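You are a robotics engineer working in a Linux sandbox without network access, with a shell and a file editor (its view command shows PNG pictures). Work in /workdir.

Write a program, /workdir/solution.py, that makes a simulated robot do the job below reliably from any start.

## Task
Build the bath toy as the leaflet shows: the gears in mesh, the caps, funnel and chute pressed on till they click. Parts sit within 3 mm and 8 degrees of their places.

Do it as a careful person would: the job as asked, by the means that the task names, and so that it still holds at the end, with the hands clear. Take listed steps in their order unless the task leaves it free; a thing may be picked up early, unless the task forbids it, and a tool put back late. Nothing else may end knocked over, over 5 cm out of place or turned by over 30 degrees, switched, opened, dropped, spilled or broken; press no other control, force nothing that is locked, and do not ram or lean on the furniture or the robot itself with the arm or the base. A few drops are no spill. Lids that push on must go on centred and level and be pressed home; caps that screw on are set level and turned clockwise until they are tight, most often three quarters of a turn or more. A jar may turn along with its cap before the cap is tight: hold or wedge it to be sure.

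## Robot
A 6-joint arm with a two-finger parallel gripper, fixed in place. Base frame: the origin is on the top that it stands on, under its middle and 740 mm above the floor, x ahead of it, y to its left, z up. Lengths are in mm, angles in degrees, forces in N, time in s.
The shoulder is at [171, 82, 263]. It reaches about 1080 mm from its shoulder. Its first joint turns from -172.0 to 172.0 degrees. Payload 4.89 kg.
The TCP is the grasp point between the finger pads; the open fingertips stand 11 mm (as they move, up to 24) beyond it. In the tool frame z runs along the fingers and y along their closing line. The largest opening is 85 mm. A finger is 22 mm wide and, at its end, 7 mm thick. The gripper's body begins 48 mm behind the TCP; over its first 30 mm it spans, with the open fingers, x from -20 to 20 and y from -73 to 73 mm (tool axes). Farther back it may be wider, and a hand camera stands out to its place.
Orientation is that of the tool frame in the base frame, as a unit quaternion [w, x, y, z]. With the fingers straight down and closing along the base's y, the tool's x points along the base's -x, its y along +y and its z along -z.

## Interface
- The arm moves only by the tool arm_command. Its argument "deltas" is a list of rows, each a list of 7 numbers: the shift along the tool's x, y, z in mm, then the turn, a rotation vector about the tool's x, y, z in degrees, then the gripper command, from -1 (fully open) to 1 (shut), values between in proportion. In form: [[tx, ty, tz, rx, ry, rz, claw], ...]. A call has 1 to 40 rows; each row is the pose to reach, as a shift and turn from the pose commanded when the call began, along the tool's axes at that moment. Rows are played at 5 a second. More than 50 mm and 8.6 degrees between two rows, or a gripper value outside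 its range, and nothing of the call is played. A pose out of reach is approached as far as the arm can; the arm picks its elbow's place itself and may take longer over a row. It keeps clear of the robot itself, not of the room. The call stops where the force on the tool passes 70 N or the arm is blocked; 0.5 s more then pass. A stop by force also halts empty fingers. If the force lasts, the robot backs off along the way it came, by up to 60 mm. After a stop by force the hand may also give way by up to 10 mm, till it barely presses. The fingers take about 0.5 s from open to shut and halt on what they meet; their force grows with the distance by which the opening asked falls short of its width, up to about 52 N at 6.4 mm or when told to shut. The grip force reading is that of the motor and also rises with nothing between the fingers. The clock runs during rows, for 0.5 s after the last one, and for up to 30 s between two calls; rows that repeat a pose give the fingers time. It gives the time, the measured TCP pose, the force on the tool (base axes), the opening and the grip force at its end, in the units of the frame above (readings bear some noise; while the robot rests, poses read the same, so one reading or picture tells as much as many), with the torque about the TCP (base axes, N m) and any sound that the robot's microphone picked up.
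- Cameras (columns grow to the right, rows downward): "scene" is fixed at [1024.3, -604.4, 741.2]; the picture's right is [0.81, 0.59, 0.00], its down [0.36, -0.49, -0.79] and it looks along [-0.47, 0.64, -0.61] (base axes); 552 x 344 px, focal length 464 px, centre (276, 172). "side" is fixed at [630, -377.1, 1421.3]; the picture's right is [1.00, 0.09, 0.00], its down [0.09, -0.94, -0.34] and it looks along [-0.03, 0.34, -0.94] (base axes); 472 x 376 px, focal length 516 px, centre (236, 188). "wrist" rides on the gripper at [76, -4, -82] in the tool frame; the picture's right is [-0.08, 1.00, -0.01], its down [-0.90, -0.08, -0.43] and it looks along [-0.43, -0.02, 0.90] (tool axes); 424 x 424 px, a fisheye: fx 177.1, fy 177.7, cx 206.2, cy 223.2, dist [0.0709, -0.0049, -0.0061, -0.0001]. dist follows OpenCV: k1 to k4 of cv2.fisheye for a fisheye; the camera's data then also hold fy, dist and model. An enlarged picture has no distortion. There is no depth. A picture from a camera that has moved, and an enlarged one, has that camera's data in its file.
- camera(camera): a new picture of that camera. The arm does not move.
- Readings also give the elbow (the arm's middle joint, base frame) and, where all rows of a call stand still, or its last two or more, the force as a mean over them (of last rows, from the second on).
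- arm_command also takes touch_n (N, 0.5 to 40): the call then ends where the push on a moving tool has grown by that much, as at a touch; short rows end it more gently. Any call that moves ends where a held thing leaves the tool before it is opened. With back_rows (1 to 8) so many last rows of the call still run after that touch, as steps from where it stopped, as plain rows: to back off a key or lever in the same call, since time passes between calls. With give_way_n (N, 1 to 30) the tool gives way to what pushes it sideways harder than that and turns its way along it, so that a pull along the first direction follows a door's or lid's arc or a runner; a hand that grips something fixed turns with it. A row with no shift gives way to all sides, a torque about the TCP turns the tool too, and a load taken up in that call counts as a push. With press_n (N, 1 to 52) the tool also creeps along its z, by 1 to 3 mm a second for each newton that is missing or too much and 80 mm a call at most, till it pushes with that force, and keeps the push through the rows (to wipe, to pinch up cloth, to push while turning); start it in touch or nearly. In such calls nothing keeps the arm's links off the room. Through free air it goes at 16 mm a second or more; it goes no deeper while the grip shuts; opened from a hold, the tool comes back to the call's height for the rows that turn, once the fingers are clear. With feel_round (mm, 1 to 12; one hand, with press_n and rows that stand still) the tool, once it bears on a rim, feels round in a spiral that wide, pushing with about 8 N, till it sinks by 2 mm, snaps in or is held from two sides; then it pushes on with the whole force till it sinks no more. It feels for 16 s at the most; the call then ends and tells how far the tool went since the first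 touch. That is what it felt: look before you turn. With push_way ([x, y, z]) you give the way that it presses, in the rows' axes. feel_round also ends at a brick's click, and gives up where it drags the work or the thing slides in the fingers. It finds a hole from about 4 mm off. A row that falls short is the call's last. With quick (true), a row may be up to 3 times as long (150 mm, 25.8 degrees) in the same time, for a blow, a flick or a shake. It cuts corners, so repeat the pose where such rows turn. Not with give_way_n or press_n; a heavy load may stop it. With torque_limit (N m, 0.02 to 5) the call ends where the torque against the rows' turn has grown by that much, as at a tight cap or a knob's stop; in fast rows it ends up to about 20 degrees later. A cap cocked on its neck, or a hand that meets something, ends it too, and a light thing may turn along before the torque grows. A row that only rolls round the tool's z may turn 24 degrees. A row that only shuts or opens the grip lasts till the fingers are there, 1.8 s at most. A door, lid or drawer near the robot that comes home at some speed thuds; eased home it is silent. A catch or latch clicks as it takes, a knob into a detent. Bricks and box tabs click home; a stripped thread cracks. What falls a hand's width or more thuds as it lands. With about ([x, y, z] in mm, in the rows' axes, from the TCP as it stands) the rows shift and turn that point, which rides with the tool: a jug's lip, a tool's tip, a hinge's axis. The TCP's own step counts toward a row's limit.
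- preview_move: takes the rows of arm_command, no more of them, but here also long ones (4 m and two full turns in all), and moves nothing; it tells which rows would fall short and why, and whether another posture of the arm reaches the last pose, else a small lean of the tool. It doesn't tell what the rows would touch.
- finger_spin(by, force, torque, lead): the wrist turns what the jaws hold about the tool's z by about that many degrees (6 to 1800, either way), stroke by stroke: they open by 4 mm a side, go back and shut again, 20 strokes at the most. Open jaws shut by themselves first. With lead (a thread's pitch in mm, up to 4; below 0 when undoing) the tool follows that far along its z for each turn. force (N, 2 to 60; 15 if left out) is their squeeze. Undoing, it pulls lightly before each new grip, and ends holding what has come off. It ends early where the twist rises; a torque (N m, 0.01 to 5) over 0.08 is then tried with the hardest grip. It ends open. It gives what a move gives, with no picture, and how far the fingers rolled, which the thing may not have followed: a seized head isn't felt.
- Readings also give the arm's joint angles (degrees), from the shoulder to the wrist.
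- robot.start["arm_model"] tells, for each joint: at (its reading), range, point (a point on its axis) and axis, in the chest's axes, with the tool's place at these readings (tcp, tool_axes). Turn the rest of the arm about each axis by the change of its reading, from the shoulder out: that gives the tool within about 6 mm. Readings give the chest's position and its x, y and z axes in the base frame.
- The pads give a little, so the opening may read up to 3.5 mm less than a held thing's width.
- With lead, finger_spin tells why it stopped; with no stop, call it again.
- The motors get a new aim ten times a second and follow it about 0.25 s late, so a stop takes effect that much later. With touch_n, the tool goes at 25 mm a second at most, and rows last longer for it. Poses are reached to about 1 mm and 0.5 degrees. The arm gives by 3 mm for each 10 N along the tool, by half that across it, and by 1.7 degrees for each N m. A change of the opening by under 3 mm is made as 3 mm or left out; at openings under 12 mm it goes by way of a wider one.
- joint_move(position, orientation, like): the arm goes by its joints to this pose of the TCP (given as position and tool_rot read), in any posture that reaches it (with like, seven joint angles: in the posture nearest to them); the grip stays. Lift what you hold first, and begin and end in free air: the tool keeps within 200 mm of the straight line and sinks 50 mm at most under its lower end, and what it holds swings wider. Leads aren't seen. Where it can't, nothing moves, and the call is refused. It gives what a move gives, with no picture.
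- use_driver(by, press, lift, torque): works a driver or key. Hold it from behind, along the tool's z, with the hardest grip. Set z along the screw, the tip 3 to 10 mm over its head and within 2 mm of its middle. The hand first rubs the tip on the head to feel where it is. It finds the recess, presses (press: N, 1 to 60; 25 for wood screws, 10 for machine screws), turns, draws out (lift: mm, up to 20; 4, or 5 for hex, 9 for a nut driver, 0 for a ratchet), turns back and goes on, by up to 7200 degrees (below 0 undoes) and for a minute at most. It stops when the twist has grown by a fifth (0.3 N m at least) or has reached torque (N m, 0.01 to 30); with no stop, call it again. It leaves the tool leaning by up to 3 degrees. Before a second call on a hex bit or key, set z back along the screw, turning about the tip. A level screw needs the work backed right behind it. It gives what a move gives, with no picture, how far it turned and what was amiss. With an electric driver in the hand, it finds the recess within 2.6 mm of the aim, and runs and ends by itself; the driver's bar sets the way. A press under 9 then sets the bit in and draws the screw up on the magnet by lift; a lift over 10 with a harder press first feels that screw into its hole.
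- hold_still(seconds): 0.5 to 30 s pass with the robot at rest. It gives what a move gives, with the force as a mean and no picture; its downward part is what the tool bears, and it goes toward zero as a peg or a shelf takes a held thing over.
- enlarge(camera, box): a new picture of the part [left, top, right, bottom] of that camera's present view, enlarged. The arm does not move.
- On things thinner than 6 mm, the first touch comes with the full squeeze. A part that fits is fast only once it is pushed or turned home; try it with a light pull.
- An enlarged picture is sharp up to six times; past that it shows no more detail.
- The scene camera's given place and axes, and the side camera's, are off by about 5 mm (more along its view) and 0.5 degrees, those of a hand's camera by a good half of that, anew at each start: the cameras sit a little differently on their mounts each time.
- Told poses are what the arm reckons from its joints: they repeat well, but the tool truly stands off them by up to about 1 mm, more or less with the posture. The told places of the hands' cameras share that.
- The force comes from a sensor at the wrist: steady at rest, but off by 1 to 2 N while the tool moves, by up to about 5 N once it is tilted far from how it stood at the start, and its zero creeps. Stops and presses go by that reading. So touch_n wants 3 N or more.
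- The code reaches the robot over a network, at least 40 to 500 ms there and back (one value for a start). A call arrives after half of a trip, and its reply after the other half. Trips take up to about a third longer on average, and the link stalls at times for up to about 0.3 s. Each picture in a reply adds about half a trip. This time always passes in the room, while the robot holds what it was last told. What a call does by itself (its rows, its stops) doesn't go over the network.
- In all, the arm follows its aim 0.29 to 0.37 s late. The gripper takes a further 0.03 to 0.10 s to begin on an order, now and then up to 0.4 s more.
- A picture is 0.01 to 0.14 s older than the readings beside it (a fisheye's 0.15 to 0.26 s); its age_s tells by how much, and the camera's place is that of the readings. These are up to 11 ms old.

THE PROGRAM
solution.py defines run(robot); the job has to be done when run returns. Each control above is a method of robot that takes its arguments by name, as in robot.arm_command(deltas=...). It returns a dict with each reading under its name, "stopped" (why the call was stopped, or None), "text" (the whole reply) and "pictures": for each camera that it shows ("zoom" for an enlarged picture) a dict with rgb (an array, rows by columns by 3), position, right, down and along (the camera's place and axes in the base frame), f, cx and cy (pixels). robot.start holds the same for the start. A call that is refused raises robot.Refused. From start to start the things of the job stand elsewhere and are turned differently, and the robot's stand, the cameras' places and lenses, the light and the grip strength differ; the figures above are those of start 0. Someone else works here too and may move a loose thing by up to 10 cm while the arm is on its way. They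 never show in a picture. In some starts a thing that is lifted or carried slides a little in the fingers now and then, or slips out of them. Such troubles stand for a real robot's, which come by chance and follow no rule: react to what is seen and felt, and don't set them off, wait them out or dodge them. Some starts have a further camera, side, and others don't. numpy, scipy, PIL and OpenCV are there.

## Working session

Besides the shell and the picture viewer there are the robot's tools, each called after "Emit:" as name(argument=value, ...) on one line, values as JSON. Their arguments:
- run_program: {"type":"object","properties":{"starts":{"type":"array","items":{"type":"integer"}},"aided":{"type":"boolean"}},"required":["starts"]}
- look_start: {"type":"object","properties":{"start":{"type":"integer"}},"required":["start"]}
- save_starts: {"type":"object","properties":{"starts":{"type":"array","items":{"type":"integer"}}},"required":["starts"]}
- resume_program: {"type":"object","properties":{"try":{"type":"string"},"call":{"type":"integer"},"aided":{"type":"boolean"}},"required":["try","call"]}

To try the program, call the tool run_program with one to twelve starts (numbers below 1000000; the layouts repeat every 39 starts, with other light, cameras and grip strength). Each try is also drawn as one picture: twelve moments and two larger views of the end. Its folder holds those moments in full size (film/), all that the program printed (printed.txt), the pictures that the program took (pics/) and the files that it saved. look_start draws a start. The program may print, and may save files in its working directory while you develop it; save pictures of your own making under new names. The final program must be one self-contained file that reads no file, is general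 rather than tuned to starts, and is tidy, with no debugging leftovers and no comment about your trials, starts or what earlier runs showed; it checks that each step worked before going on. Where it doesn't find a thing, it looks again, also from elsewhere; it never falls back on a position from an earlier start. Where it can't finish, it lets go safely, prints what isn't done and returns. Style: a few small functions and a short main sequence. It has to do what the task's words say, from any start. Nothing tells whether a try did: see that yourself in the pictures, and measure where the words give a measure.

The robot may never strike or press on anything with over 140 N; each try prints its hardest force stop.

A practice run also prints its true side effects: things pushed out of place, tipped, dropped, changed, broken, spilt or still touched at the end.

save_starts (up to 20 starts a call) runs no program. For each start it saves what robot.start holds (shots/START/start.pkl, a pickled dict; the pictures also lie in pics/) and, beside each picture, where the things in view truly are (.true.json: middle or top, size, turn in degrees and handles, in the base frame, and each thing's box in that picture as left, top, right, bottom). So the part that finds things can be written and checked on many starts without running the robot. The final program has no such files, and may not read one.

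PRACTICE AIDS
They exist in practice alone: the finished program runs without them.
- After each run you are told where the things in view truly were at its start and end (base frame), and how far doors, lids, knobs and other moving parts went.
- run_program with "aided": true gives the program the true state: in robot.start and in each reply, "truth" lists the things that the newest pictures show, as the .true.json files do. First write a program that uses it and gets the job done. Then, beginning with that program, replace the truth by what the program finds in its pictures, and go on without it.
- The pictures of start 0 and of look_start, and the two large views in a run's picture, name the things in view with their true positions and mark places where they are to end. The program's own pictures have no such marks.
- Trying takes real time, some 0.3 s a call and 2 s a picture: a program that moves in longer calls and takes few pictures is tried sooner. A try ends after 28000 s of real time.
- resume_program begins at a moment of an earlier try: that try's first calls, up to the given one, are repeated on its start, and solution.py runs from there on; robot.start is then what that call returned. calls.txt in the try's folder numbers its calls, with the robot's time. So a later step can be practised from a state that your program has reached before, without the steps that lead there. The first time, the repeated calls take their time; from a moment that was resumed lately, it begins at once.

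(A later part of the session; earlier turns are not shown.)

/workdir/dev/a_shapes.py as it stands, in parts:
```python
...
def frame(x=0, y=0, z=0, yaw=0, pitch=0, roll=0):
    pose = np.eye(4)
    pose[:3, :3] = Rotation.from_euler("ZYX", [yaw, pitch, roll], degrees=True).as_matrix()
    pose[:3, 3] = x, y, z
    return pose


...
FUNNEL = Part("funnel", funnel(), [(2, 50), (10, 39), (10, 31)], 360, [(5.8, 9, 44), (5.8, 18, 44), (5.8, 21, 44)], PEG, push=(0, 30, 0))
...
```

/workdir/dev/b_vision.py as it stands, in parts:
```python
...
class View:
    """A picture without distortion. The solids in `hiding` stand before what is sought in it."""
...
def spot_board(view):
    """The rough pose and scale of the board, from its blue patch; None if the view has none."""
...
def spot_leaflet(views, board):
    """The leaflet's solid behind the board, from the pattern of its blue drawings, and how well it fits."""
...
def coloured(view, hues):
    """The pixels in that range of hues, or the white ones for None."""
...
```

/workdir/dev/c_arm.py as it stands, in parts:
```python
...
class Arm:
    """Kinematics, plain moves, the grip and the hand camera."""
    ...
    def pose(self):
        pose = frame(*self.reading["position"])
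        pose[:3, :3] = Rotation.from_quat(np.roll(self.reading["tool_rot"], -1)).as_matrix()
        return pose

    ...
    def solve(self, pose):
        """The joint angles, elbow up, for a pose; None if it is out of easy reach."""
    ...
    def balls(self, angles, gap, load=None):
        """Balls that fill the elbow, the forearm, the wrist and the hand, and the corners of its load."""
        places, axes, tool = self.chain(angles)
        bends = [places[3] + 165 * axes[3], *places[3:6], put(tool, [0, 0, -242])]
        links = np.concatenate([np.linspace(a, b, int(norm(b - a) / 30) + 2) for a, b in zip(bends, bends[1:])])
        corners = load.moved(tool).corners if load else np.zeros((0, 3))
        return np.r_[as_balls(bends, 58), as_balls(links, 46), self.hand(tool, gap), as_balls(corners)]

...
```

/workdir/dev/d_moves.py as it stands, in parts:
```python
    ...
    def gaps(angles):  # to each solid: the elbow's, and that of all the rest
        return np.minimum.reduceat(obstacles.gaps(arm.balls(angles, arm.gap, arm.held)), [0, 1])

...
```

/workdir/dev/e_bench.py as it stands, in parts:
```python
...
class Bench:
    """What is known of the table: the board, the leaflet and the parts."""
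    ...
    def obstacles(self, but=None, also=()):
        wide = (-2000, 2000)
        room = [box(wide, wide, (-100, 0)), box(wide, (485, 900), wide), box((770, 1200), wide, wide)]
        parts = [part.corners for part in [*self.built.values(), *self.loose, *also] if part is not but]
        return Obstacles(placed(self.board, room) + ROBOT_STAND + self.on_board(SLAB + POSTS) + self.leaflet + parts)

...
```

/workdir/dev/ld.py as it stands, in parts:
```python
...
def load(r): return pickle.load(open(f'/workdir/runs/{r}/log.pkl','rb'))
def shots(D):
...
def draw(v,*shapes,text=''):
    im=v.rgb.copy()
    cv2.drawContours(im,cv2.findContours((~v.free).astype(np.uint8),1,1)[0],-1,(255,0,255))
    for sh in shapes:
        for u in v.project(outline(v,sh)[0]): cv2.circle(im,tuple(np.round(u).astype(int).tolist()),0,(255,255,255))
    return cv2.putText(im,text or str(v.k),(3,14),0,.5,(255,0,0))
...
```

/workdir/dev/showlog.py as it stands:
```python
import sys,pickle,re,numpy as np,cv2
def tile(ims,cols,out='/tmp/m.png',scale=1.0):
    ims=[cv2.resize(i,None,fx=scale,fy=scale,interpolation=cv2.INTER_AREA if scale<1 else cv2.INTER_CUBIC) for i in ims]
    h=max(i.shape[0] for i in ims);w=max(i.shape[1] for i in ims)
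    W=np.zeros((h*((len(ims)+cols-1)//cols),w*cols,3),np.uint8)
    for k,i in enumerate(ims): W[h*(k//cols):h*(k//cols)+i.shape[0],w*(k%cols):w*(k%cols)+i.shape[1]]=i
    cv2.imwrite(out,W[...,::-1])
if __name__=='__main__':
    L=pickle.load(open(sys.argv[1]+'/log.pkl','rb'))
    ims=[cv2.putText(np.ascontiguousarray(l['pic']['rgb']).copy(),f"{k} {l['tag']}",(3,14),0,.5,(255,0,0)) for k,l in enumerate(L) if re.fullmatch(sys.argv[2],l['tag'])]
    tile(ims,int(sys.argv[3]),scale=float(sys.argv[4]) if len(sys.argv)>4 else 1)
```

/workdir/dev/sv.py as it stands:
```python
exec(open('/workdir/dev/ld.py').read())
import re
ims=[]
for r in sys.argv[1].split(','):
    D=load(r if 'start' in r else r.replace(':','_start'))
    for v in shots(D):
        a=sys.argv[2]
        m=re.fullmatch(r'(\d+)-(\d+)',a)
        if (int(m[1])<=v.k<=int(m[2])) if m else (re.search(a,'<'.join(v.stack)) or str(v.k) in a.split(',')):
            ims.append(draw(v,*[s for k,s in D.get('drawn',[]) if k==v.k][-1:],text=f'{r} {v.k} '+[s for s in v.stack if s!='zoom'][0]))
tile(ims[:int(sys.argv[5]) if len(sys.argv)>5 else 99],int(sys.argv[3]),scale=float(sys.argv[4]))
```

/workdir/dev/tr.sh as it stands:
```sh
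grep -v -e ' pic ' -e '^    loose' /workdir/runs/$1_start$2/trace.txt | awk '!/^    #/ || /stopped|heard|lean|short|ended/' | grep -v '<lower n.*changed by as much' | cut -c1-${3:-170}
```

```bash
cd /workdir && sh dev/tr.sh 019 12 200 | sed -n '/STEP cap/,$p' | head -70
```

```text
STEP cap
    upright 0.8 [ 703.7 -268.2   -4.1] 0.91 [ 703.8 -268.    -4.2]
  found cap [ 703.8 -268.     3.3] tilt 0 score 0.91
  grip 0 0.0 [ 495. -316.   44.]
  last look [ 0.1 -0.1  0. ] 0.92
    #256 t375.6 play<follow<bring n8  p[584.4, -308.7, 109.0] f[0.8, -0.1, 0.1] g0.0 stopped in row 5: the held thing left the tool; the commanded pose is  
Trying again: stopped in row 5: the held thing left the tool; the commanded pose is now the measured one
STEP cap
  inspect [ -6.1   3.8 -16.8] 0.47
    upright 0.79 [ 715.5 -400.1   -4.7] 0.9 [ 715.6 -400.    -4.7]
  found cap [ 715.6 -400.     2.8] tilt 0 score 0.9
  grip 0 0.0 [ 495. -316.   44.]
  last look [-0.2 -0.   0. ] 0.77
  TRUTH hub cap d[-0.2  0.1  1. ] tilt 0
  in hand 1.0 [-0.4  0.1 -0. ] [ 0.   0.  -2.3]
  in hand 1.0 [-0.7  0.1  0.5] [ 0.   0.  -2.3]
  lower 6.6 [-0.1 -0.1]
    #301 t451.0 play<slip_on<mount n5 {'press_n': 9, 'feel_round': 4} p[494.5, -315.3, 74.2] f[1.4, -0.1, 1.1] g22.0 stopped in row 5: it sank and bears again, or is held from two sides;  {'the tool w
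  feel t: 451.0
position: [494.5, -315.3, 74.2]
tool_rot: [0.001, 0.997, -0.076, 0.008]
wrist_force: [1.4, -0.1, 1.1]
mean force: [-0.66, 1.03, 7.04]
wrist_torque: [0.02, 0.03, -0.01]
finger_gap: 22.0
grasp_force: 47.0
joint angles: [-50.7, 27.6, 0.0, 118.4, 146.8, 89.5, 138.0]
elbow: [190.0, -148.0, 639.8]
joints allow a turn about the tool's z of: [30.0, -310.0]
the tool went since the first touch: [-1.1, 0.3, 0.2]
chest position: [0.2, 0.0, 263.1]
chest axes: [[1.0, -0.0001, 0.0], [0.0001, 1.0, 0.0], [0.0, 0.0, 1.0]]
stopped in row 5: it sank and bears again, or is held from two sides; the commanded pose is now the measured one
  lower 1.9 [-0.6  0.1]
    #306 t460.3 play<press<mount n6 {'press_n': 24} p[494.8, -315.5, 72.8] f[-3.2, 4.8, 23.3] g22.0  {'heard': 'snap'}
  inspect [-0.2 -0.1  0. ] 0.95
STEP cap
    upright 0.8 [402.5 -79.7  -3.2] 0.93 [402.6 -79.8  -4. ]
  found cap [402.6 -79.8   3.5] tilt 0 score 0.93
  grip 0 0.0 [ 547. -325.   44.]
  last look [-0.1  0.3  0. ] 0.85
  TRUTH hub cap d[ 0.4  0.  -0.7] tilt 1
  in hand 0.51 [-1.9  0.3  0. ] [-0.   0.  -0.4]
  in hand 0.93 [-0.1  0.1 -2.1] [-0.   0.  -0.4]
  lower 1.9 [-0.   0.1]
    #348 t523.7 play<press<mount n6 {'press_n': 24} p[546.8, -325.2, 70.4] f[-4.2, 5.3, 23.0] g22.0  {'heard': 'snap'}
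  inspect [0.3 0.4 1.1] 0.87
STEP cap
    upright 0.76 [ 627.7 -285.     1.2] 0.31 [ 629.4 -285.1   -4.2]
    any [(np.float64(0.31), 0), (np.float64(0.81), 84), (np.float64(0.46), 94), (np.float64(0.81), 84), (np.float64(0.46), 94)]
  found cap [ 626.3 -284.4    7.8] tilt 84 score 0.81
Trying again: the cap can't be gripped where it lies
STEP cap
  inspect [  8.1  -3.7 -19.1] 0.5
    upright 0.76 [ 627.9 -285.2    0.8] 0.29 [ 628.9 -285.2   -3.8]
    any [(np.float64(0.29), 0), (np.float64(0.86), 84), (np.float64(0.52), 94), (np.float64(0.85), 84), (np.float64(0.52), 94)]
  found cap [ 626.2 -284.7    7.5] tilt 84 score 0.86
Trying again: the cap can't be gripped where it lies
STEP cap
  inspect [  8.1  -3.6 -19. ] 0.49
    upright 0.76 [ 627.7 -285.2    1.5] 0.31 [ 628.2 -285.1   -2.3]
    any [(np.float64(0.31), 0), (np.float64(0.85), 84), (np.float64(0.52), 94), (np.float64(0.84), 84), (np.float64(0.51), 94)]
  found cap [ 626.  -284.6    8.1] tilt 84 score 0.85
Trying again: the cap can't be gripped where it lies
STEP cap
  inspect [  8.4  -3.8 -19. ] 0.5
    upright 0.76 [ 627.8 -285.1    1.2] 0.3 [ 628.6 -285.    -2.6]
    any [(np.float64(0.3), 0), (np.float64(0.81), 84), (np.float64(0.52), 94), (np.float64(0.82), 85), (np.float64(0.48), 94)]
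  found cap [ 626.2 -284.5    8. ] tilt 85 score 0.82
Trying again: the cap can't be gripped where it lies
```

```bash
cd /workdir && cat runs/019_start12/printed.txt | cut -c1-300; echo; sh dev/tr.sh 019 1 200 | sed -n '/STEP small/,/STEP paddle/p' | grep -v -E '^(position|tool_rot|wrist_|mean force|finger_gap|grasp_force|joint|elbow|chest)' | head -70
```

```text
ipped where it lies
Trying again: the cap can't be gripped where it lies
Trying again: the cap can't be gripped where it lies
Trying again: the cap can't be gripped where it lies
Trying again: the cap can't be gripped where it lies
Trying again: the cap can't be gripped where it lies
Trying again: the cap can't be gripped where it lies
Trying again: the cap can't be gripped where it lies
Not done: cap, chute, funnel (the cap could not be fitted). cpu 18

STEP small gear
    upright 0.93 [ 247.4 -381.8   -7. ] 0.81 [ 247.3 -382.    -7.5]
  found small gear [ 247.3 -382.     8.9] tilt 0 score 0.81
  grip 0 0.0 [ 533. -174.    9.]
  last look [0.1 0.2 0. ] 0.81
  TRUTH small gear d[-0.1 -1.9  1.4] tilt 0
  in hand 0.83 [-0.4 -1.2  0. ] [-0.   0.   0.7]
  in hand 0.9 [-0.6 -1.1  0.7] [-0.  -1.1  0.4]
  in hand 0.63 [ 4.9 -1.1 -1.2] [  0.1 -17.8   0.8]
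  lower 0.7 [0.5 0.3]
  inspect [  0.7   7.3 -10.2] 0.41
Trying again: the small gear is not on its seat
STEP small gear
  inspect [  0.7   7.6 -10.9] 0.35
    upright 0.92 [ 533.7 -174.4    9.1] 0.81 [ 533.1 -174.2   10.2]
  found small gear [ 533.1 -174.2   26.6] tilt 0 score 0.81
  grip 0 0.0 [ 533. -174.    9.]
  last look [-0.4  0.   0. ] 0.79
  TRUTH small gear d[-0.4 -0.6  1.2] tilt 0
  in hand 0.78 [-0.3 -0.4  0. ] [-0.  -0.  -0.4]
  in hand 0.92 [-0.7 -0.4  1.1] [ 0.  -0.9 -0.6]
  in hand 0.66 [ 5.  -0.5 -1.1] [ -0.1 -18.2  -0.3]
  lower 1.2 [0.2 0.1]
  inspect [  0.8   7.  -10. ] 0.46
Trying again: the small gear is not on its seat
STEP small gear
  inspect [  0.7   6.9 -10.6] 0.35
    upright 0.91 [ 533.4 -174.5   10.3] 0.8 [ 533.4 -174.2   10.3]
  found small gear [ 533.4 -174.2   26.6] tilt 0 score 0.8
  grip 0 0.0 [ 533. -174.    9.]
  last look [-0.2 -0.   0. ] 0.82
  TRUTH small gear d[ 0.3 -0.4  1.4] tilt 0
  in hand 0.71 [ 0.2 -0.3  0. ] [ 0.  -0.   0.2]
  in hand 0.9 [-0.6 -0.2  1.8] [-0.  -0.8 -0.2]
  in hand 0.64 [ 5.  -0.3 -0.3] [  0.1 -18.2   0.4]
  lower 39.8 [-0.2  0.6]
  lower 40.5 [-0.2  0.3]
  lower 39.8 [-0.1  0.6]
  lower 39.5 [0.  0.4]
  lower -0.1 [0.  0.5]
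  inspect [0.  0.1 0.7] 0.81
STEP paddle wheel
```

```bash
cd /workdir && sed -i "s/| cut -c1/| grep -v -E '^(position|tool_rot|wrist_|mean force|finger_gap|grasp_force|joint|elbow|chest|stopped in)' | cut -c1/" dev/tr.sh; for s in 9 10; do sh dev/tr.sh 019 $s 160 | sed -n '/STEP cap/,/STEP chute/p' | grep -E 'STEP|lower|heard|inspect|pressed'; echo; done; sh dev/tr.sh 019 6 160 | sed -n '/STEP funnel/,$p' | head -30;  grep loose runs/019_start6/trace.txt | grep -n funnel | cut -c1-200 | sed -n '1,3p;$p'
```

```text
STEP cap
  lower 1.1 [-0.1  0.1]
  inspect [ 0.  -0.1  2. ] 0.98
    #238 t380.2 play<press<press_home n6 {'press_n': 28} p[419.4, -345.9, 92.0] f[-4.6, 6.9, 29.6] g0.0  {'heard': 'snap'}
  pressed True [ 0.7 -0.5 -1.7]
STEP cap
  lower 0.6 [ 0.2 -0.7]
  lower 1.2 [-0.5  0.1]
    #305 t491.4 play<press<mount n6 {'press_n': 24} p[371.7, -381.8, 79.8] f[-2.6, 5.1, 22.6] g25.2  {'heard': 'snap'}
  inspect [-0.4 -0.1  0.2] 1.0
STEP cap
  lower 0.9 [-0.3 -0.3]
    #347 t559.6 play<jaws<release n3  p[467.4, -372.0, 81.6] f[0.6, 0.2, 0.3] g33.1  {'heard': 'snap'}
  inspect [-0.4  0.2  2.6] 1.0
STEP chute

STEP cap
  lower 0.7 [-0.  -0.5]
  lower 7.2 [ 0.5 -0.4]
  lower 1.6 [ 0.2 -0.3]
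  inspect [ 0.4 -0.3  1.7] 0.99
    #273 t364.7 play<press<press_home n6 {'press_n': 28} p[498.6, -268.8, 81.9] f[-6.0, 5.5, 27.6] g0.0  {'heard': 'snap'}
  pressed True [-0.1  0.1  0.3]
STEP cap
  lower 1.1 [0.3 0. ]
    #310 t416.3 play<jaws<release n3  p[457.4, -306.4, 70.1] f[0.1, 0.2, -0.6] g31.6  {'heard': 'snap'}
  inspect [ 0.1 -0.2  1.7] 0.96
STEP cap
  lower 1.9 [0.2 0.2]
    #349 t466.0 play<press<mount n6 {'press_n': 18} p[546.2, -290.1, 70.1] f[-3.3, 3.8, 17.7] g23.2  {'heard': 'snap'}
  inspect [-0.3 -0.3  1.6] 0.96
STEP chute

STEP funnel
    upright -0.04 [395.4 -90.  -83.6] 0.28 [397.8 -87.7  -3.1]
    any [(np.float64(0.28), 0), (np.float64(0.29), 115), (np.float64(0.4), 70), (np.float64(0.44), 113), (np.float64(0.22), 113)]
  found funnel [395.  -81.7 -34.8] tilt 113 score 0.44
    upright 0.6 [ 519.6 -324.9   20.5] 0.19 [ 522.8 -324.7   18.2]
    any [(np.float64(0.19), 0), (np.float64(0.19), 141), (np.float64(0.25), 40), (np.float64(0.27), 144), (np.float64(0.26), 37)]
  found funnel [ 525.7 -319.9   32.5] tilt 0 score 0.19
    upright 0.57 [ 525.  -315.5  -33.2] 0.2 [ 525.9 -314.9   20.8]
    any [(np.float64(0.2), 0), (np.float64(0.23), 139), (np.float64(0.24), 140), (np.float64(0.27), 142), (np.float64(0.23), 123)]
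  found funnel [ 524.5 -320.3   35.1] tilt 0 score 0.2
    upright 0.59 [ 521.4 -323.2    5.5] 0.18 [ 522.1 -326.     7.7]
    any [(np.float64(0.18), 0), (np.float64(0.25), 133), (np.float64(0.25), 139), (np.float64(0.23), 138), (np.float64(0.23), 134)]
  found funnel [ 527.6 -325.4   22.1] tilt 0 score 0.18
    upright 0.64 [ 519.5 -323.5   13.4] 0.22 [ 518.5 -323.5    8.8]
    any [(np.float64(0.22), 0), (np.float64(0.23), 136), (np.float64(0.27), 139), (np.float64(0.3), 136), (np.float64(0.19), 144)]
  found funnel [ 522.1 -319.2   23.1] tilt 0 score 0.22
    upright 0.66 [ 525.7 -318.9   11.7] 0.18 [ 526.1 -318.2   13.9]
    any [(np.float64(0.18), 0), (np.float64(0.24), 62), (np.float64(0.23), 64), (np.float64(0.26), 138), (np.float64(0.27), 135)]
  found funnel [ 527.8 -312.9   28.3] tilt 0 score 0.18
Trying again: no funnel is to be found
STEP funnel
  inspect [ 3.8  1.4 -6.1] 0.27
    upright 0.6 [ 524.9 -320.     8.7] 0.19 [ 522.6 -318.6    9.7]
    any [(np.float64(0.19), 0), (np.float64(0.22), 134), (np.float64(0.24), 139), (np.float64(0.33), 120), (np.float64(0.21), 148)]
  found funnel [ 518.  -309.9   16. ] tilt 120 score 0.33
    upright 0.68 [ 528.9 -320.6   -0.9] 0.18 [ 530.  -322.9   13.5]
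    any [(np.float64(0.18), 0), (np.float64(0.23), 121), (np.float64(0.23), 118), (np.float64(0.24), 129), (np.float64(0.3), 118)]
  found funnel [ 530.9 -315.8   14.7] tilt 118 score 0.3
    upright 0.62 [ 522.2 -316.7   16.3] 0.22 [ 523.8 -316.    13.1]
    any [(np.float64(0.22), 0), (np.float64(0.22), 142), (np.float64(0.23), 134), (np.float64(0.26), 149), (np.float64(0.27), 126)]
4:    loose [('paddle wheel', 0.95, 840.0, -162.0), ('funnel', 0.9, 401.0, -76.0), ('large gear', 0.88, 869.0, -505.0), ('cap', 0.69, 581.0, -152.0), ('chute', 0.64, 296.0, -248.0), ('cap', 0.64, 667.
5:    loose [('paddle wheel', 0.95, 840.0, -162.0), ('funnel', 0.9, 401.0, -76.0), ('large gear', 0.88, 869.0, -505.0), ('chute', 0.85, 295.0, -247.0), ('cap', 0.69, 581.0, -152.0), ('cap', 0.64, 667.
6:    loose [('paddle wheel', 0.95, 840.0, -162.0), ('cap', 0.93, 132.0, -340.0), ('funnel', 0.9, 401.0, -76.0), ('chute', 0.89, 294.0, -246.0), ('large gear', 0.88, 869.0, -505.0), ('cap', 0.69, 581.
42:    loose [('cap', 0.64, 649.0, 26.0), ('funnel', 0.51, 389.0, -83.0)]
```

```bash
cd /workdir && cat > dev/hist.py <<'E'
import sys,pickle,numpy as np
D=pickle.load(open(f'/workdir/runs/{sys.argv[1].replace(":","_start")}/log.pkl','rb'))
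name=sys.argv[2];last={}
for k,c in enumerate(D['log']):
    r=c['r']
    if not r or not r.get('truth'): continue
    t=r['truth'];t=t['things'] if isinstance(t,dict) else t
    for th in t:
        if name in th['name']:
            key=(tuple(np.round(th['centre'],0)),round(th['tilt']/3),round(th['yaw']/3))
            if key not in last:
                last[key]=1;print(k+1,'<'.join(c['stack'][:4]),th['name'],th['centre'],th['foot_top_z'],th['yaw'],th['tilt'])
E
python3 dev/hist.py 019:9 cap | tail -32; python3 dev/hist.py 019:10 leaf; sed -n '/#34[0-9]/p' runs/019_start9/trace.txt | cut -c1-200
```

```text
1 shortfall<route<go_look<find_board hub cap [576.0, -386.0, 5.0] [-3.0, 13.0] -20.0 0
1 shortfall<route<go_look<find_board hub cap [183.0, -318.0, 5.0] [-3.0, 13.0] 177.0 0
1 shortfall<route<go_look<find_board hub cap [235.0, -198.0, 5.0] [-3.0, 13.0] -81.0 0
209 play<jaws<take<fetch hub cap [183.0, -319.0, 5.0] [-3.0, 13.0] 177.0 0
211 play<line<take<fetch hub cap [184.0, -319.0, 6.0] [-2.0, 14.0] 177.0 0
212 play<line<take<fetch hub cap [183.0, -319.0, 100.0] [92.0, 109.0] 177.0 0
214 play<follow<bring<mount hub cap [420.0, -345.0, 99.0] [90.0, 107.0] -161.0 0
215 play<line<bring<mount hub cap [419.0, -345.0, 81.0] [73.0, 90.0] -161.0 0
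218 play<line<settle<bring hub cap [419.0, -345.0, 74.0] [66.0, 83.0] -161.0 0
219 play<line<lower<slip_on hub cap [419.0, -346.0, 62.0] [53.0, 70.0] -161.0 0
220 play<press<mount<fetch hub cap [419.0, -346.0, 61.0] [53.0, 70.0] -161.0 0
238 play<press<press_home<add_part hub cap [419.0, -346.0, 60.0] [52.0, 69.0] -161.0 1
264 play<line<take<fetch hub cap [241.0, -217.0, 100.0] [92.0, 109.0] -81.0 0
266 play<follow<put_down<fetch hub cap [216.0, -362.0, 54.0] [46.0, 63.0] -92.0 0
267 play<line<lower<put_down hub cap [216.0, -362.0, 5.0] [-3.0, 14.0] -92.0 0
294 play<line<take<fetch hub cap [216.0, -362.0, 6.0] [-2.0, 14.0] -92.0 0
295 play<line<take<fetch hub cap [217.0, -362.0, 100.0] [92.0, 109.0] -92.0 0
297 play<follow<bring<mount hub cap [372.0, -381.0, 98.0] [90.0, 106.0] -77.0 0
298 play<line<bring<mount hub cap [372.0, -382.0, 80.0] [72.0, 89.0] -77.0 0
299 zoom<look_in_hand<bring<mount hub cap [372.0, -381.0, 80.0] [72.0, 89.0] -77.0 0
301 play<line<settle<bring hub cap [372.0, -382.0, 74.0] [66.0, 83.0] -77.0 0
302 play<line<lower<slip_on hub cap [372.0, -382.0, 62.0] [53.0, 70.0] -77.0 0
303 play<press<mount<fetch hub cap [372.0, -382.0, 61.0] [53.0, 70.0] -77.0 0
305 play<press<mount<fetch hub cap [372.0, -382.0, 60.0] [52.0, 69.0] -77.0 0
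333 play<jaws<take<fetch hub cap [576.0, -385.0, 5.0] [-3.0, 13.0] -20.0 0
335 play<line<take<fetch hub cap [576.0, -385.0, 6.0] [-2.0, 14.0] -20.0 0
336 play<line<take<fetch hub cap [576.0, -385.0, 101.0] [92.0, 109.0] -20.0 0
338 play<follow<bring<mount hub cap [467.0, -371.0, 99.0] [91.0, 108.0] -21.0 1
339 play<line<bring<mount hub cap [468.0, -371.0, 81.0] [73.0, 89.0] -22.0 0
342 play<line<settle<bring hub cap [468.0, -371.0, 74.0] [66.0, 83.0] -22.0 0
343 play<line<lower<slip_on hub cap [468.0, -372.0, 62.0] [53.0, 70.0] -22.0 0
344 play<press<mount<fetch hub cap [468.0, -372.0, 61.0] [53.0, 70.0] -22.0 0
1 shortfall<route<go_look<find_board leaflet [378.0, -606.0, 128.0] [-9.0, 265.0] 174.0 0
2 play<follow<go_look<find_board leaflet [411.0, -581.0, 128.0] [-9.0, 265.0] 166.0 0
    #341 pic look_in_hand<bring
    #342 t547.4 play<line<settle n1  p[467.7, -371.4, 94.3] f[0.6, -0.7, 0.4] g24.8  
    #343 t549.7 play<line<lower n6 {'touch_n': 6} p[467.4, -371.7, 81.7] f[0.1, 0.4, 1.4] g24.8 stopped in row 6: the force on the tool changed by as much as was aske 
    #344 t552.0 play<press<mount n6 {'press_n': 10} p[467.4, -371.8, 81.6] f[-0.9, 0.3, 10.1] g24.8  
    #345 t554.4 play<press<mount n6 {'press_n': 18} p[467.5, -371.9, 81.5] f[-2.1, 1.3, 17.7] g24.8  
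    #346 t556.7 play<press<mount n6 {'press_n': 24} p[467.4, -372.0, 81.3] f[-3.7, 3.8, 25.3] g24.8  
    #347 t559.6 play<jaws<release n3  p[467.4, -372.0, 81.6] f[0.6, 0.2, 0.3] g33.1  {'heard': 'snap'}
    #348 t561.4 play<line<rise n4  p[467.6, -371.0, 131.9] f[1.1, -0.1, -0.5] g33.1  
    #349 t563.6 play<jaws<release n3  p[467.9, -370.9, 132.0] f[0.6, 0.0, -0.7] g84.8  
```

```bash
cd /workdir && python3 dev/sv.py 019:1 'inspect' 4 0.6 8; cp /tmp/m.png /tmp/m1.png; grep -n -A12 'STEP funnel' runs/019_start6/trace.txt | head -16 | cut -c1-200
```

```text
381:STEP funnel
382-    #395 t471.1 play<follow<go_look n10  p[416.1, -44.3, 192.0] f[0.8, 0.6, 0.7] g85.2  
383-    #397 pic zoom<scan
384-    loose [('funnel', 0.72, 401.0, -78.0), ('cap', 0.64, 649.0, 26.0)]
385-    #399 t474.1 play<follow<go_look n5  p[452.9, 30.0, 133.3] f[-1.2, 0.5, 0.7] g85.2  
386-    #401 pic zoom<find_part
387-    #403 t477.2 play<follow<go_look n6  p[397.7, -82.1, 115.9] f[1.0, 0.8, 1.1] g85.2  
388-    #405 pic zoom<find_part
389-    upright -0.04 [395.4 -90.  -83.6] 0.28 [397.8 -87.7  -3.1]
390-    any [(np.float64(0.28), 0), (np.float64(0.29), 115), (np.float64(0.4), 70), (np.float64(0.44), 113), (np.float64(0.22), 113)]
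391-  found funnel [395.  -81.7 -34.8] tilt 113 score 0.44
392-    #407 t488.1 play<follow<go_look n19  p[459.9, -444.5, 307.7] f[0.1, 1.0, 0.4] g85.2  
393-    #409 pic zoom<scan
--
468:STEP funnel
469-    #498 t608.9 play<follow<go_look n5  p[517.5, -374.1, 137.8] f[-0.2, 0.6, 0.8] g85.2  
```

View /tmp/m1.png

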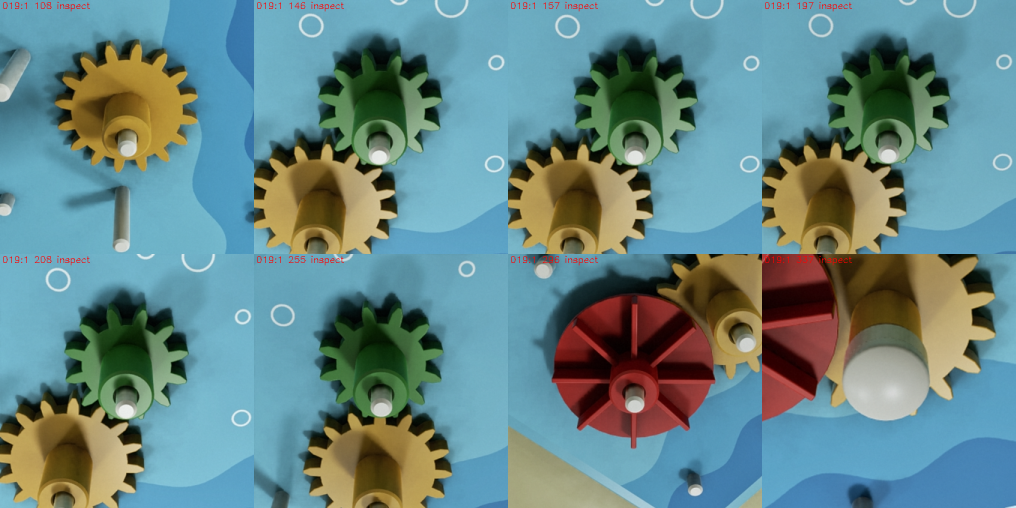

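```bash
cd /workdir && cat > /tmp/v3.py <<'E'
exec(open('/workdir/dev/ld.py').read())
D=load('019_start6')
ims=[]
for v in list(shots(D)):
    if v.k in (397,401,405,409):
        ims.append(draw(v))
        ims.append(np.dstack([coloured(v,h)*255 for h in FUNNEL.hues]))
        h,w=v.hue.shape
        print(v.k,v.rgb[h//2,w//2],v.hue[h//2,w//2],v.saturation[h//2,w//2],np.median(v.hue),np.median(v.saturation))
D=load('019_start10')
views=[]
for n,p in D['start']['pictures'].items():
    if n!='wrist':
        v=View(p);v.rgb=np.ascontiguousarray(p['rgb']);v.k=n;views.append(v)
b=spot_board(views[0]);L,sc=spot_leaflet(views[:1],b[0]);print(sc,L[0],D['leaflet'][0],D['start']['position'])
tile(ims,4,scale=0.6)
import shutil;shutil.copy('/tmp/m.png','/tmp/m1.png')
tile([draw(v,L,D['leaflet']) for v in views],2,scale=1)
E
python3 /tmp/v3.py; head -5 runs/019_start10/trace.txt | cut -c1-200
```

```text
397 [183 113  71] 22.327597 0.63155776 48.184395 0.17748058
401 [141  74  34] 22.173267 0.7606718 42.29721 0.29260877
405 [219 189 170] 23.761976 0.25204122 47.224247 0.16468847
409 [63 61 44] 48.959515 0.30982664 50.84098 0.19225186
0.5941183724745007 [[ 605.49 -516.17   -5.  ]
 [ 591.96 -667.91  281.51]
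 [ 148.69 -475.44   -5.  ]
 [ 135.16 -627.18  281.51]
 [ 586.76 -726.26   -5.  ]
 [ 129.95 -685.53   -5.  ]] [[ 652.08 -534.51   -5.  ]
 [ 618.2  -679.17  274.41]
 [ 216.61 -432.52   -5.  ]
 [ 182.73 -577.17  274.41]
 [ 605.17 -734.79   -5.  ]
 [ 169.7  -632.79   -5.  ]] [177.5, -622.6, 231.1]
    #2 t4.5 play<follow<go_look n16  p[473.1, -254.9, 324.8] f[-0.1, -0.2, -0.3] g85.1  
    #4 pic find_board
    #6 t9.7 play<follow<go_look n13  p[386.3, -439.0, 360.9] f[0.1, 0.0, -0.4] g85.1  
    #8 pic measure_board
leaflet 0.6230344338697472 [67.92426186 52.73794983  7.09825306]
```

View /tmp/m1.png

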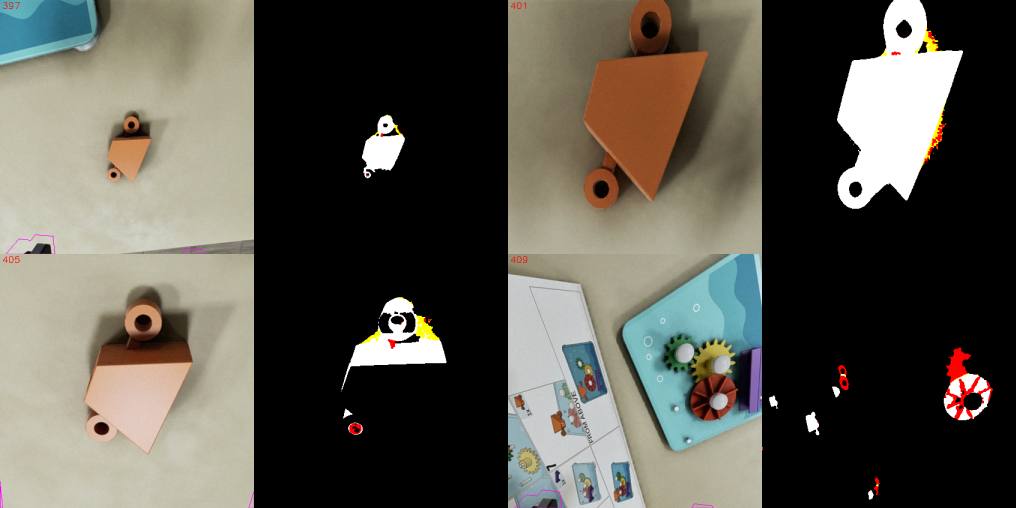

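View /tmp/m.png

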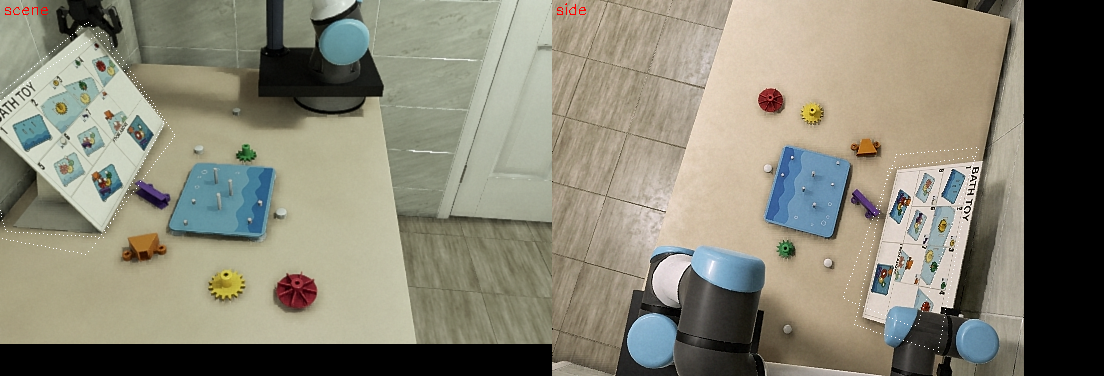

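```bash
cd /workdir && cat dev/tplan.py dev/mc.py; cat > /tmp/v4.py <<'E'
exec(open('/workdir/dev/ld.py').read())
import json
class R: pass
for s in range(39):
    r=R();r.start=pickle.load(open(f'/workdir/shots/{s}/start.pkl','rb'))
    a=Arm(r);views=[View(p) for n,p in r.start['pictures'].items() if n!='wrist']
    sp=[spot_board(v) for v in views];k=[i for i,x in enumerate(sp) if x]
    if not k: print(s,'none',a.pose[:3,3]);continue
    b=Bench(*sp[k[0]]);b.leaflet=spot_leaflet(views[:k[0]+1],b.board)[0]
    ang=np.array(a.reading['joint angles']);o=b.obstacles()
    up=a.solve(frame(z=max(0,360-a.pose[2,3]))@a.pose)
    f=lambda ang:(o.gaps(a.balls(ang,85))[:,[1,2,-1]].min(0).round() if ang is not None else None)
    t=json.load(open(f'/workdir/shots/{s}/pics/000_scene.true.json'));t=t['things'] if isinstance(t,dict) else t
    print(s,a.pose[:3,3],f(ang),f(up),max(x['tilt'] for x in t))
E
python3 /tmp/v4.py
```

```text
exec(open('/workdir/dev/ld.py').read())
import os
L=pickle.load(open('/workdir/dev/layouts.pkl','rb'))
class R:
    def preview_move(s,**k): return {}
LF=pickle.load(open('/workdir/dev/lf.pkl','rb')) if os.path.exists('/workdir/dev/lf.pkl') else {}
def setup(s):
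    r=R();r.start=pickle.load(open(f'/workdir/shots/{s}/start.pkl','rb'));arm=Arm(r);arm.jaws=lambda g:0
    b=Bench(L[s]['B'],L[s]['sc'])
    if s not in LF:
        fixed=[View(p) for n,p in r.start['pictures'].items() if n!='wrist']
        B,sc=spot_board(fixed[0]);print('   scene board err',(B-b.board)[:3,3],round(sc-b.scale,3),wrap(bearing(B[:,0])-bearing(b.board[:,0])).round(1))
        LF[s]=spot_leaflet(fixed,b.board)[0];pickle.dump(LF,open('/workdir/dev/lf.pkl','wb'))
    b.leaflet=LF[s]
    b.loose=[true_part(t,b.scale) for t in L[s]['things'] if t['name']!='leaflet']
    return arm,b
if __name__=='__main__':
  for s in map(int,sys.argv[1:]) if sys.argv[1:] else range(39):
    arm,b=setup(s);out=[];t0=time.time()
    for kind,x,y,z,yaw in STEPS:
        seat=b.board@frame(*np.multiply((x,y,z),b.scale),yaw)
        for k in range(4):
            p=b.guess(kind)
            try: g,goal,_=choose_grip(arm,b,p,seat)
            except Trouble as e: out.append(f'FAIL {kind.name} {p.middle.round()}');b.loose.remove(p);b.built[len(b.built)]=p.at(seat);break
            w=norm(way_out(b,p)[:3,3])
            b.loose.remove(p)
            if np.allclose(goal[:,3],seat[:,3]):
                b.built[len(b.built)]=p.at(goal)
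                if g.cost or w: out.append(f'{kind.name} c{g.cost:.0f}'+(f' out{w:.0f}' if w else ''))
                break
            out.append(f'MOVE {kind.name} p{180-tilt_of(g.tool):.0f} c{g.cost:.0f} r{norm(p.middle[:2]-[60,0]):.0f}');b.loose.insert(0,p.at(goal))
        else: out.append('LOOP')
    print(s,round(time.time()-t0,1),'; '.join(out))
__name__='x'
exec(open('/workdir/dev/tplan.py').read())
rng=np.random.default_rng(int(sys.argv[1]));n=0;bad=0
for s in range(39):
    if s in(27,): continue
    for k in range(8):
      for rep_ in range(int(sys.argv[2])):
        arm,b=setup(s);route=lambda *a:[1]
        for i,(kind,x,y,z,yaw) in enumerate(STEPS[:k+1]):
            seat=b.board@frame(*np.multiply((x,y,z),b.scale),yaw);p=b.guess(kind);b.loose.remove(p)
            if i<k: b.built[i]=p.at(seat)
        O=b.obstacles()
        for _ in range(50):
            a=rng.uniform(0,360);q=p.moved(frame(*put(frame(yaw=a),[rng.uniform(40,100),0,0])));q=q.at(q.pose@frame(yaw=rng.uniform(-20,20)))
            if rep_==0 and sys.argv[1]=='0': q=p;break
            if O.gaps(as_balls(np.r_[q.corners,q.corners+[0,0,10]]))[:,1:].min()>3 and put(inv(b.board),q.middle)[1]>-360: break
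        else: continue
        b.loose.append(q);n+=1
        try: choose_grip(arm,b,q,seat)
        except Trouble: bad+=1;print(s,q.name,q.middle.round(),'board',put(inv(b.board),q.middle).round(),'leaflet',Obstacles(b.leaflet).clearance(as_balls(q.corners)).round(),flush=True)
print(bad,n)
0 [ 505.6 -380.5  346.4] [596. 664. 616.] [594. 664. 615.] 0
1 [579.3  60.5 338.9] [540. 257. 398.] [541. 252. 409.] 0
2 [557.3 -56.4 287.2] [654. 243. 575.] [654. 219. 610.] 0
3 [ 592.1 -147.5  271.9] [188. 652. 229.] [176. 652. 219.] 0
4 [ 567.9 -246.1  299.1] [431. 276. 302.] [431. 261. 331.] 0
5 [489.6 -59.4 335.7] [492. 171. 419.] [492. 166. 430.] 0
6 [ 518.8 -212.9  358.7] [455. 238. 347.] [455. 237. 348.] 0
7 [ 604.5 -229.5  338.8] [512. 332. 473.] [513. 328. 483.] 0
8 [580.5  23.6 302.6] [652. 317. 621.] [653. 300. 649.] 0
9 [ 449.4 -326.1  327.4] [439. 306. 348.] [438. 299. 363.] 0
10 [ 177.5 -622.6  231.1] [ 24. 271. -17.] [ 24. 268.  44.] 0
11 [ 413.4 -451.5  353.6] [468. 627. 461.] [468. 627. 464.] 0
12 [ 516.  -259.4  335.7] [385. 729. 297.] [386. 729. 309.] 0
13 [ 411.  -381.6  267.1] [155. 245.  62.] [156. 238. 106.] 0
14 [ 545.1 -169.4  346.8] [375. 239. 276.] [375. 237. 282.] 0
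15 [ 35.3 431.3 284.3] [171. 831. 251.] [162. 832. 286.] 0
16 [395.1 280.4 281.2] [518. 198. 469.] [518. 172. 506.] 0
17 [ 306.4 -368.1  299.3] [479. 770. 519.] [471. 770. 512.] 0
18 [559.2 195.6 299. ] [669. 263. 689.] [666. 245. 719.] 0
19 [508.8 297.6 336.2] [229. 228.  87.] [229. 226.  98.] 0
20 [  57.3 -644.1  269.5] [ 84. 332.   3.] [ 84. 324.  46.] 0
21 [634.1  97.2 356.4] [587. 301. 524.] [588. 300. 526.] 0
22 [ 511.  -270.3  328.1] [384. 321. 243.] [383. 315. 258.] 0
23 [ 380.  -327.6  282.5] [454. 189. 312.] [454. 172. 349.] 0
24 [ -35.8 -559.1  303. ] [ 53. 249.  31.] [ 53. 235.  58.] 0
25 [493.6  21.7 345.3] [487. 169. 453.] [488. 165. 461.] 0
26 [551.5 119.3 362.9] [288. 874. 246.] [288. 875. 246.] 0
27 [353.  121.2 370.8] [  6. 823.  33.] [  6. 824.  33.] 0
28 [ 504.1 -261.1  358.3] [402. 309. 306.] [402. 309. 307.] 0
29 [ 243.7 -408.9  294.7] [390. 210. 248.] [390. 197. 278.] 0
30 [523.  -72.3 328.7] [ 41. 754. 225.] [ 37. 754. 241.] 0
31 [529.7 112.5 256.6] [616. 287. 577.] [613. 248. 626.] 0
32 [ 236.3 -545.9  300.8] [201. 321. 213.] [201. 305. 241.] 0
33 [ 496.1 -377.5  330.5] [266. 804. 226.] [266. 804. 240.] 0
34 [ 542.6 -142.4  304. ] [ 56. 717.  99.] [ 51. 717. 125.] 0
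35 [289.9 480.9 334.7] [180. 842. 236.] [175. 842. 232.] 0
36 [ 468.3 -316.2  271.8] [425. 358. 217.] [425. 337. 257.] 0
37 [ 234.2 -413.9  272.1] [430. 218. 314.] [430. 199. 356.] 0
38 [ 338.2 -534.5  300.2] [133. 246.  49.] [133. 240.  77.] 0
```

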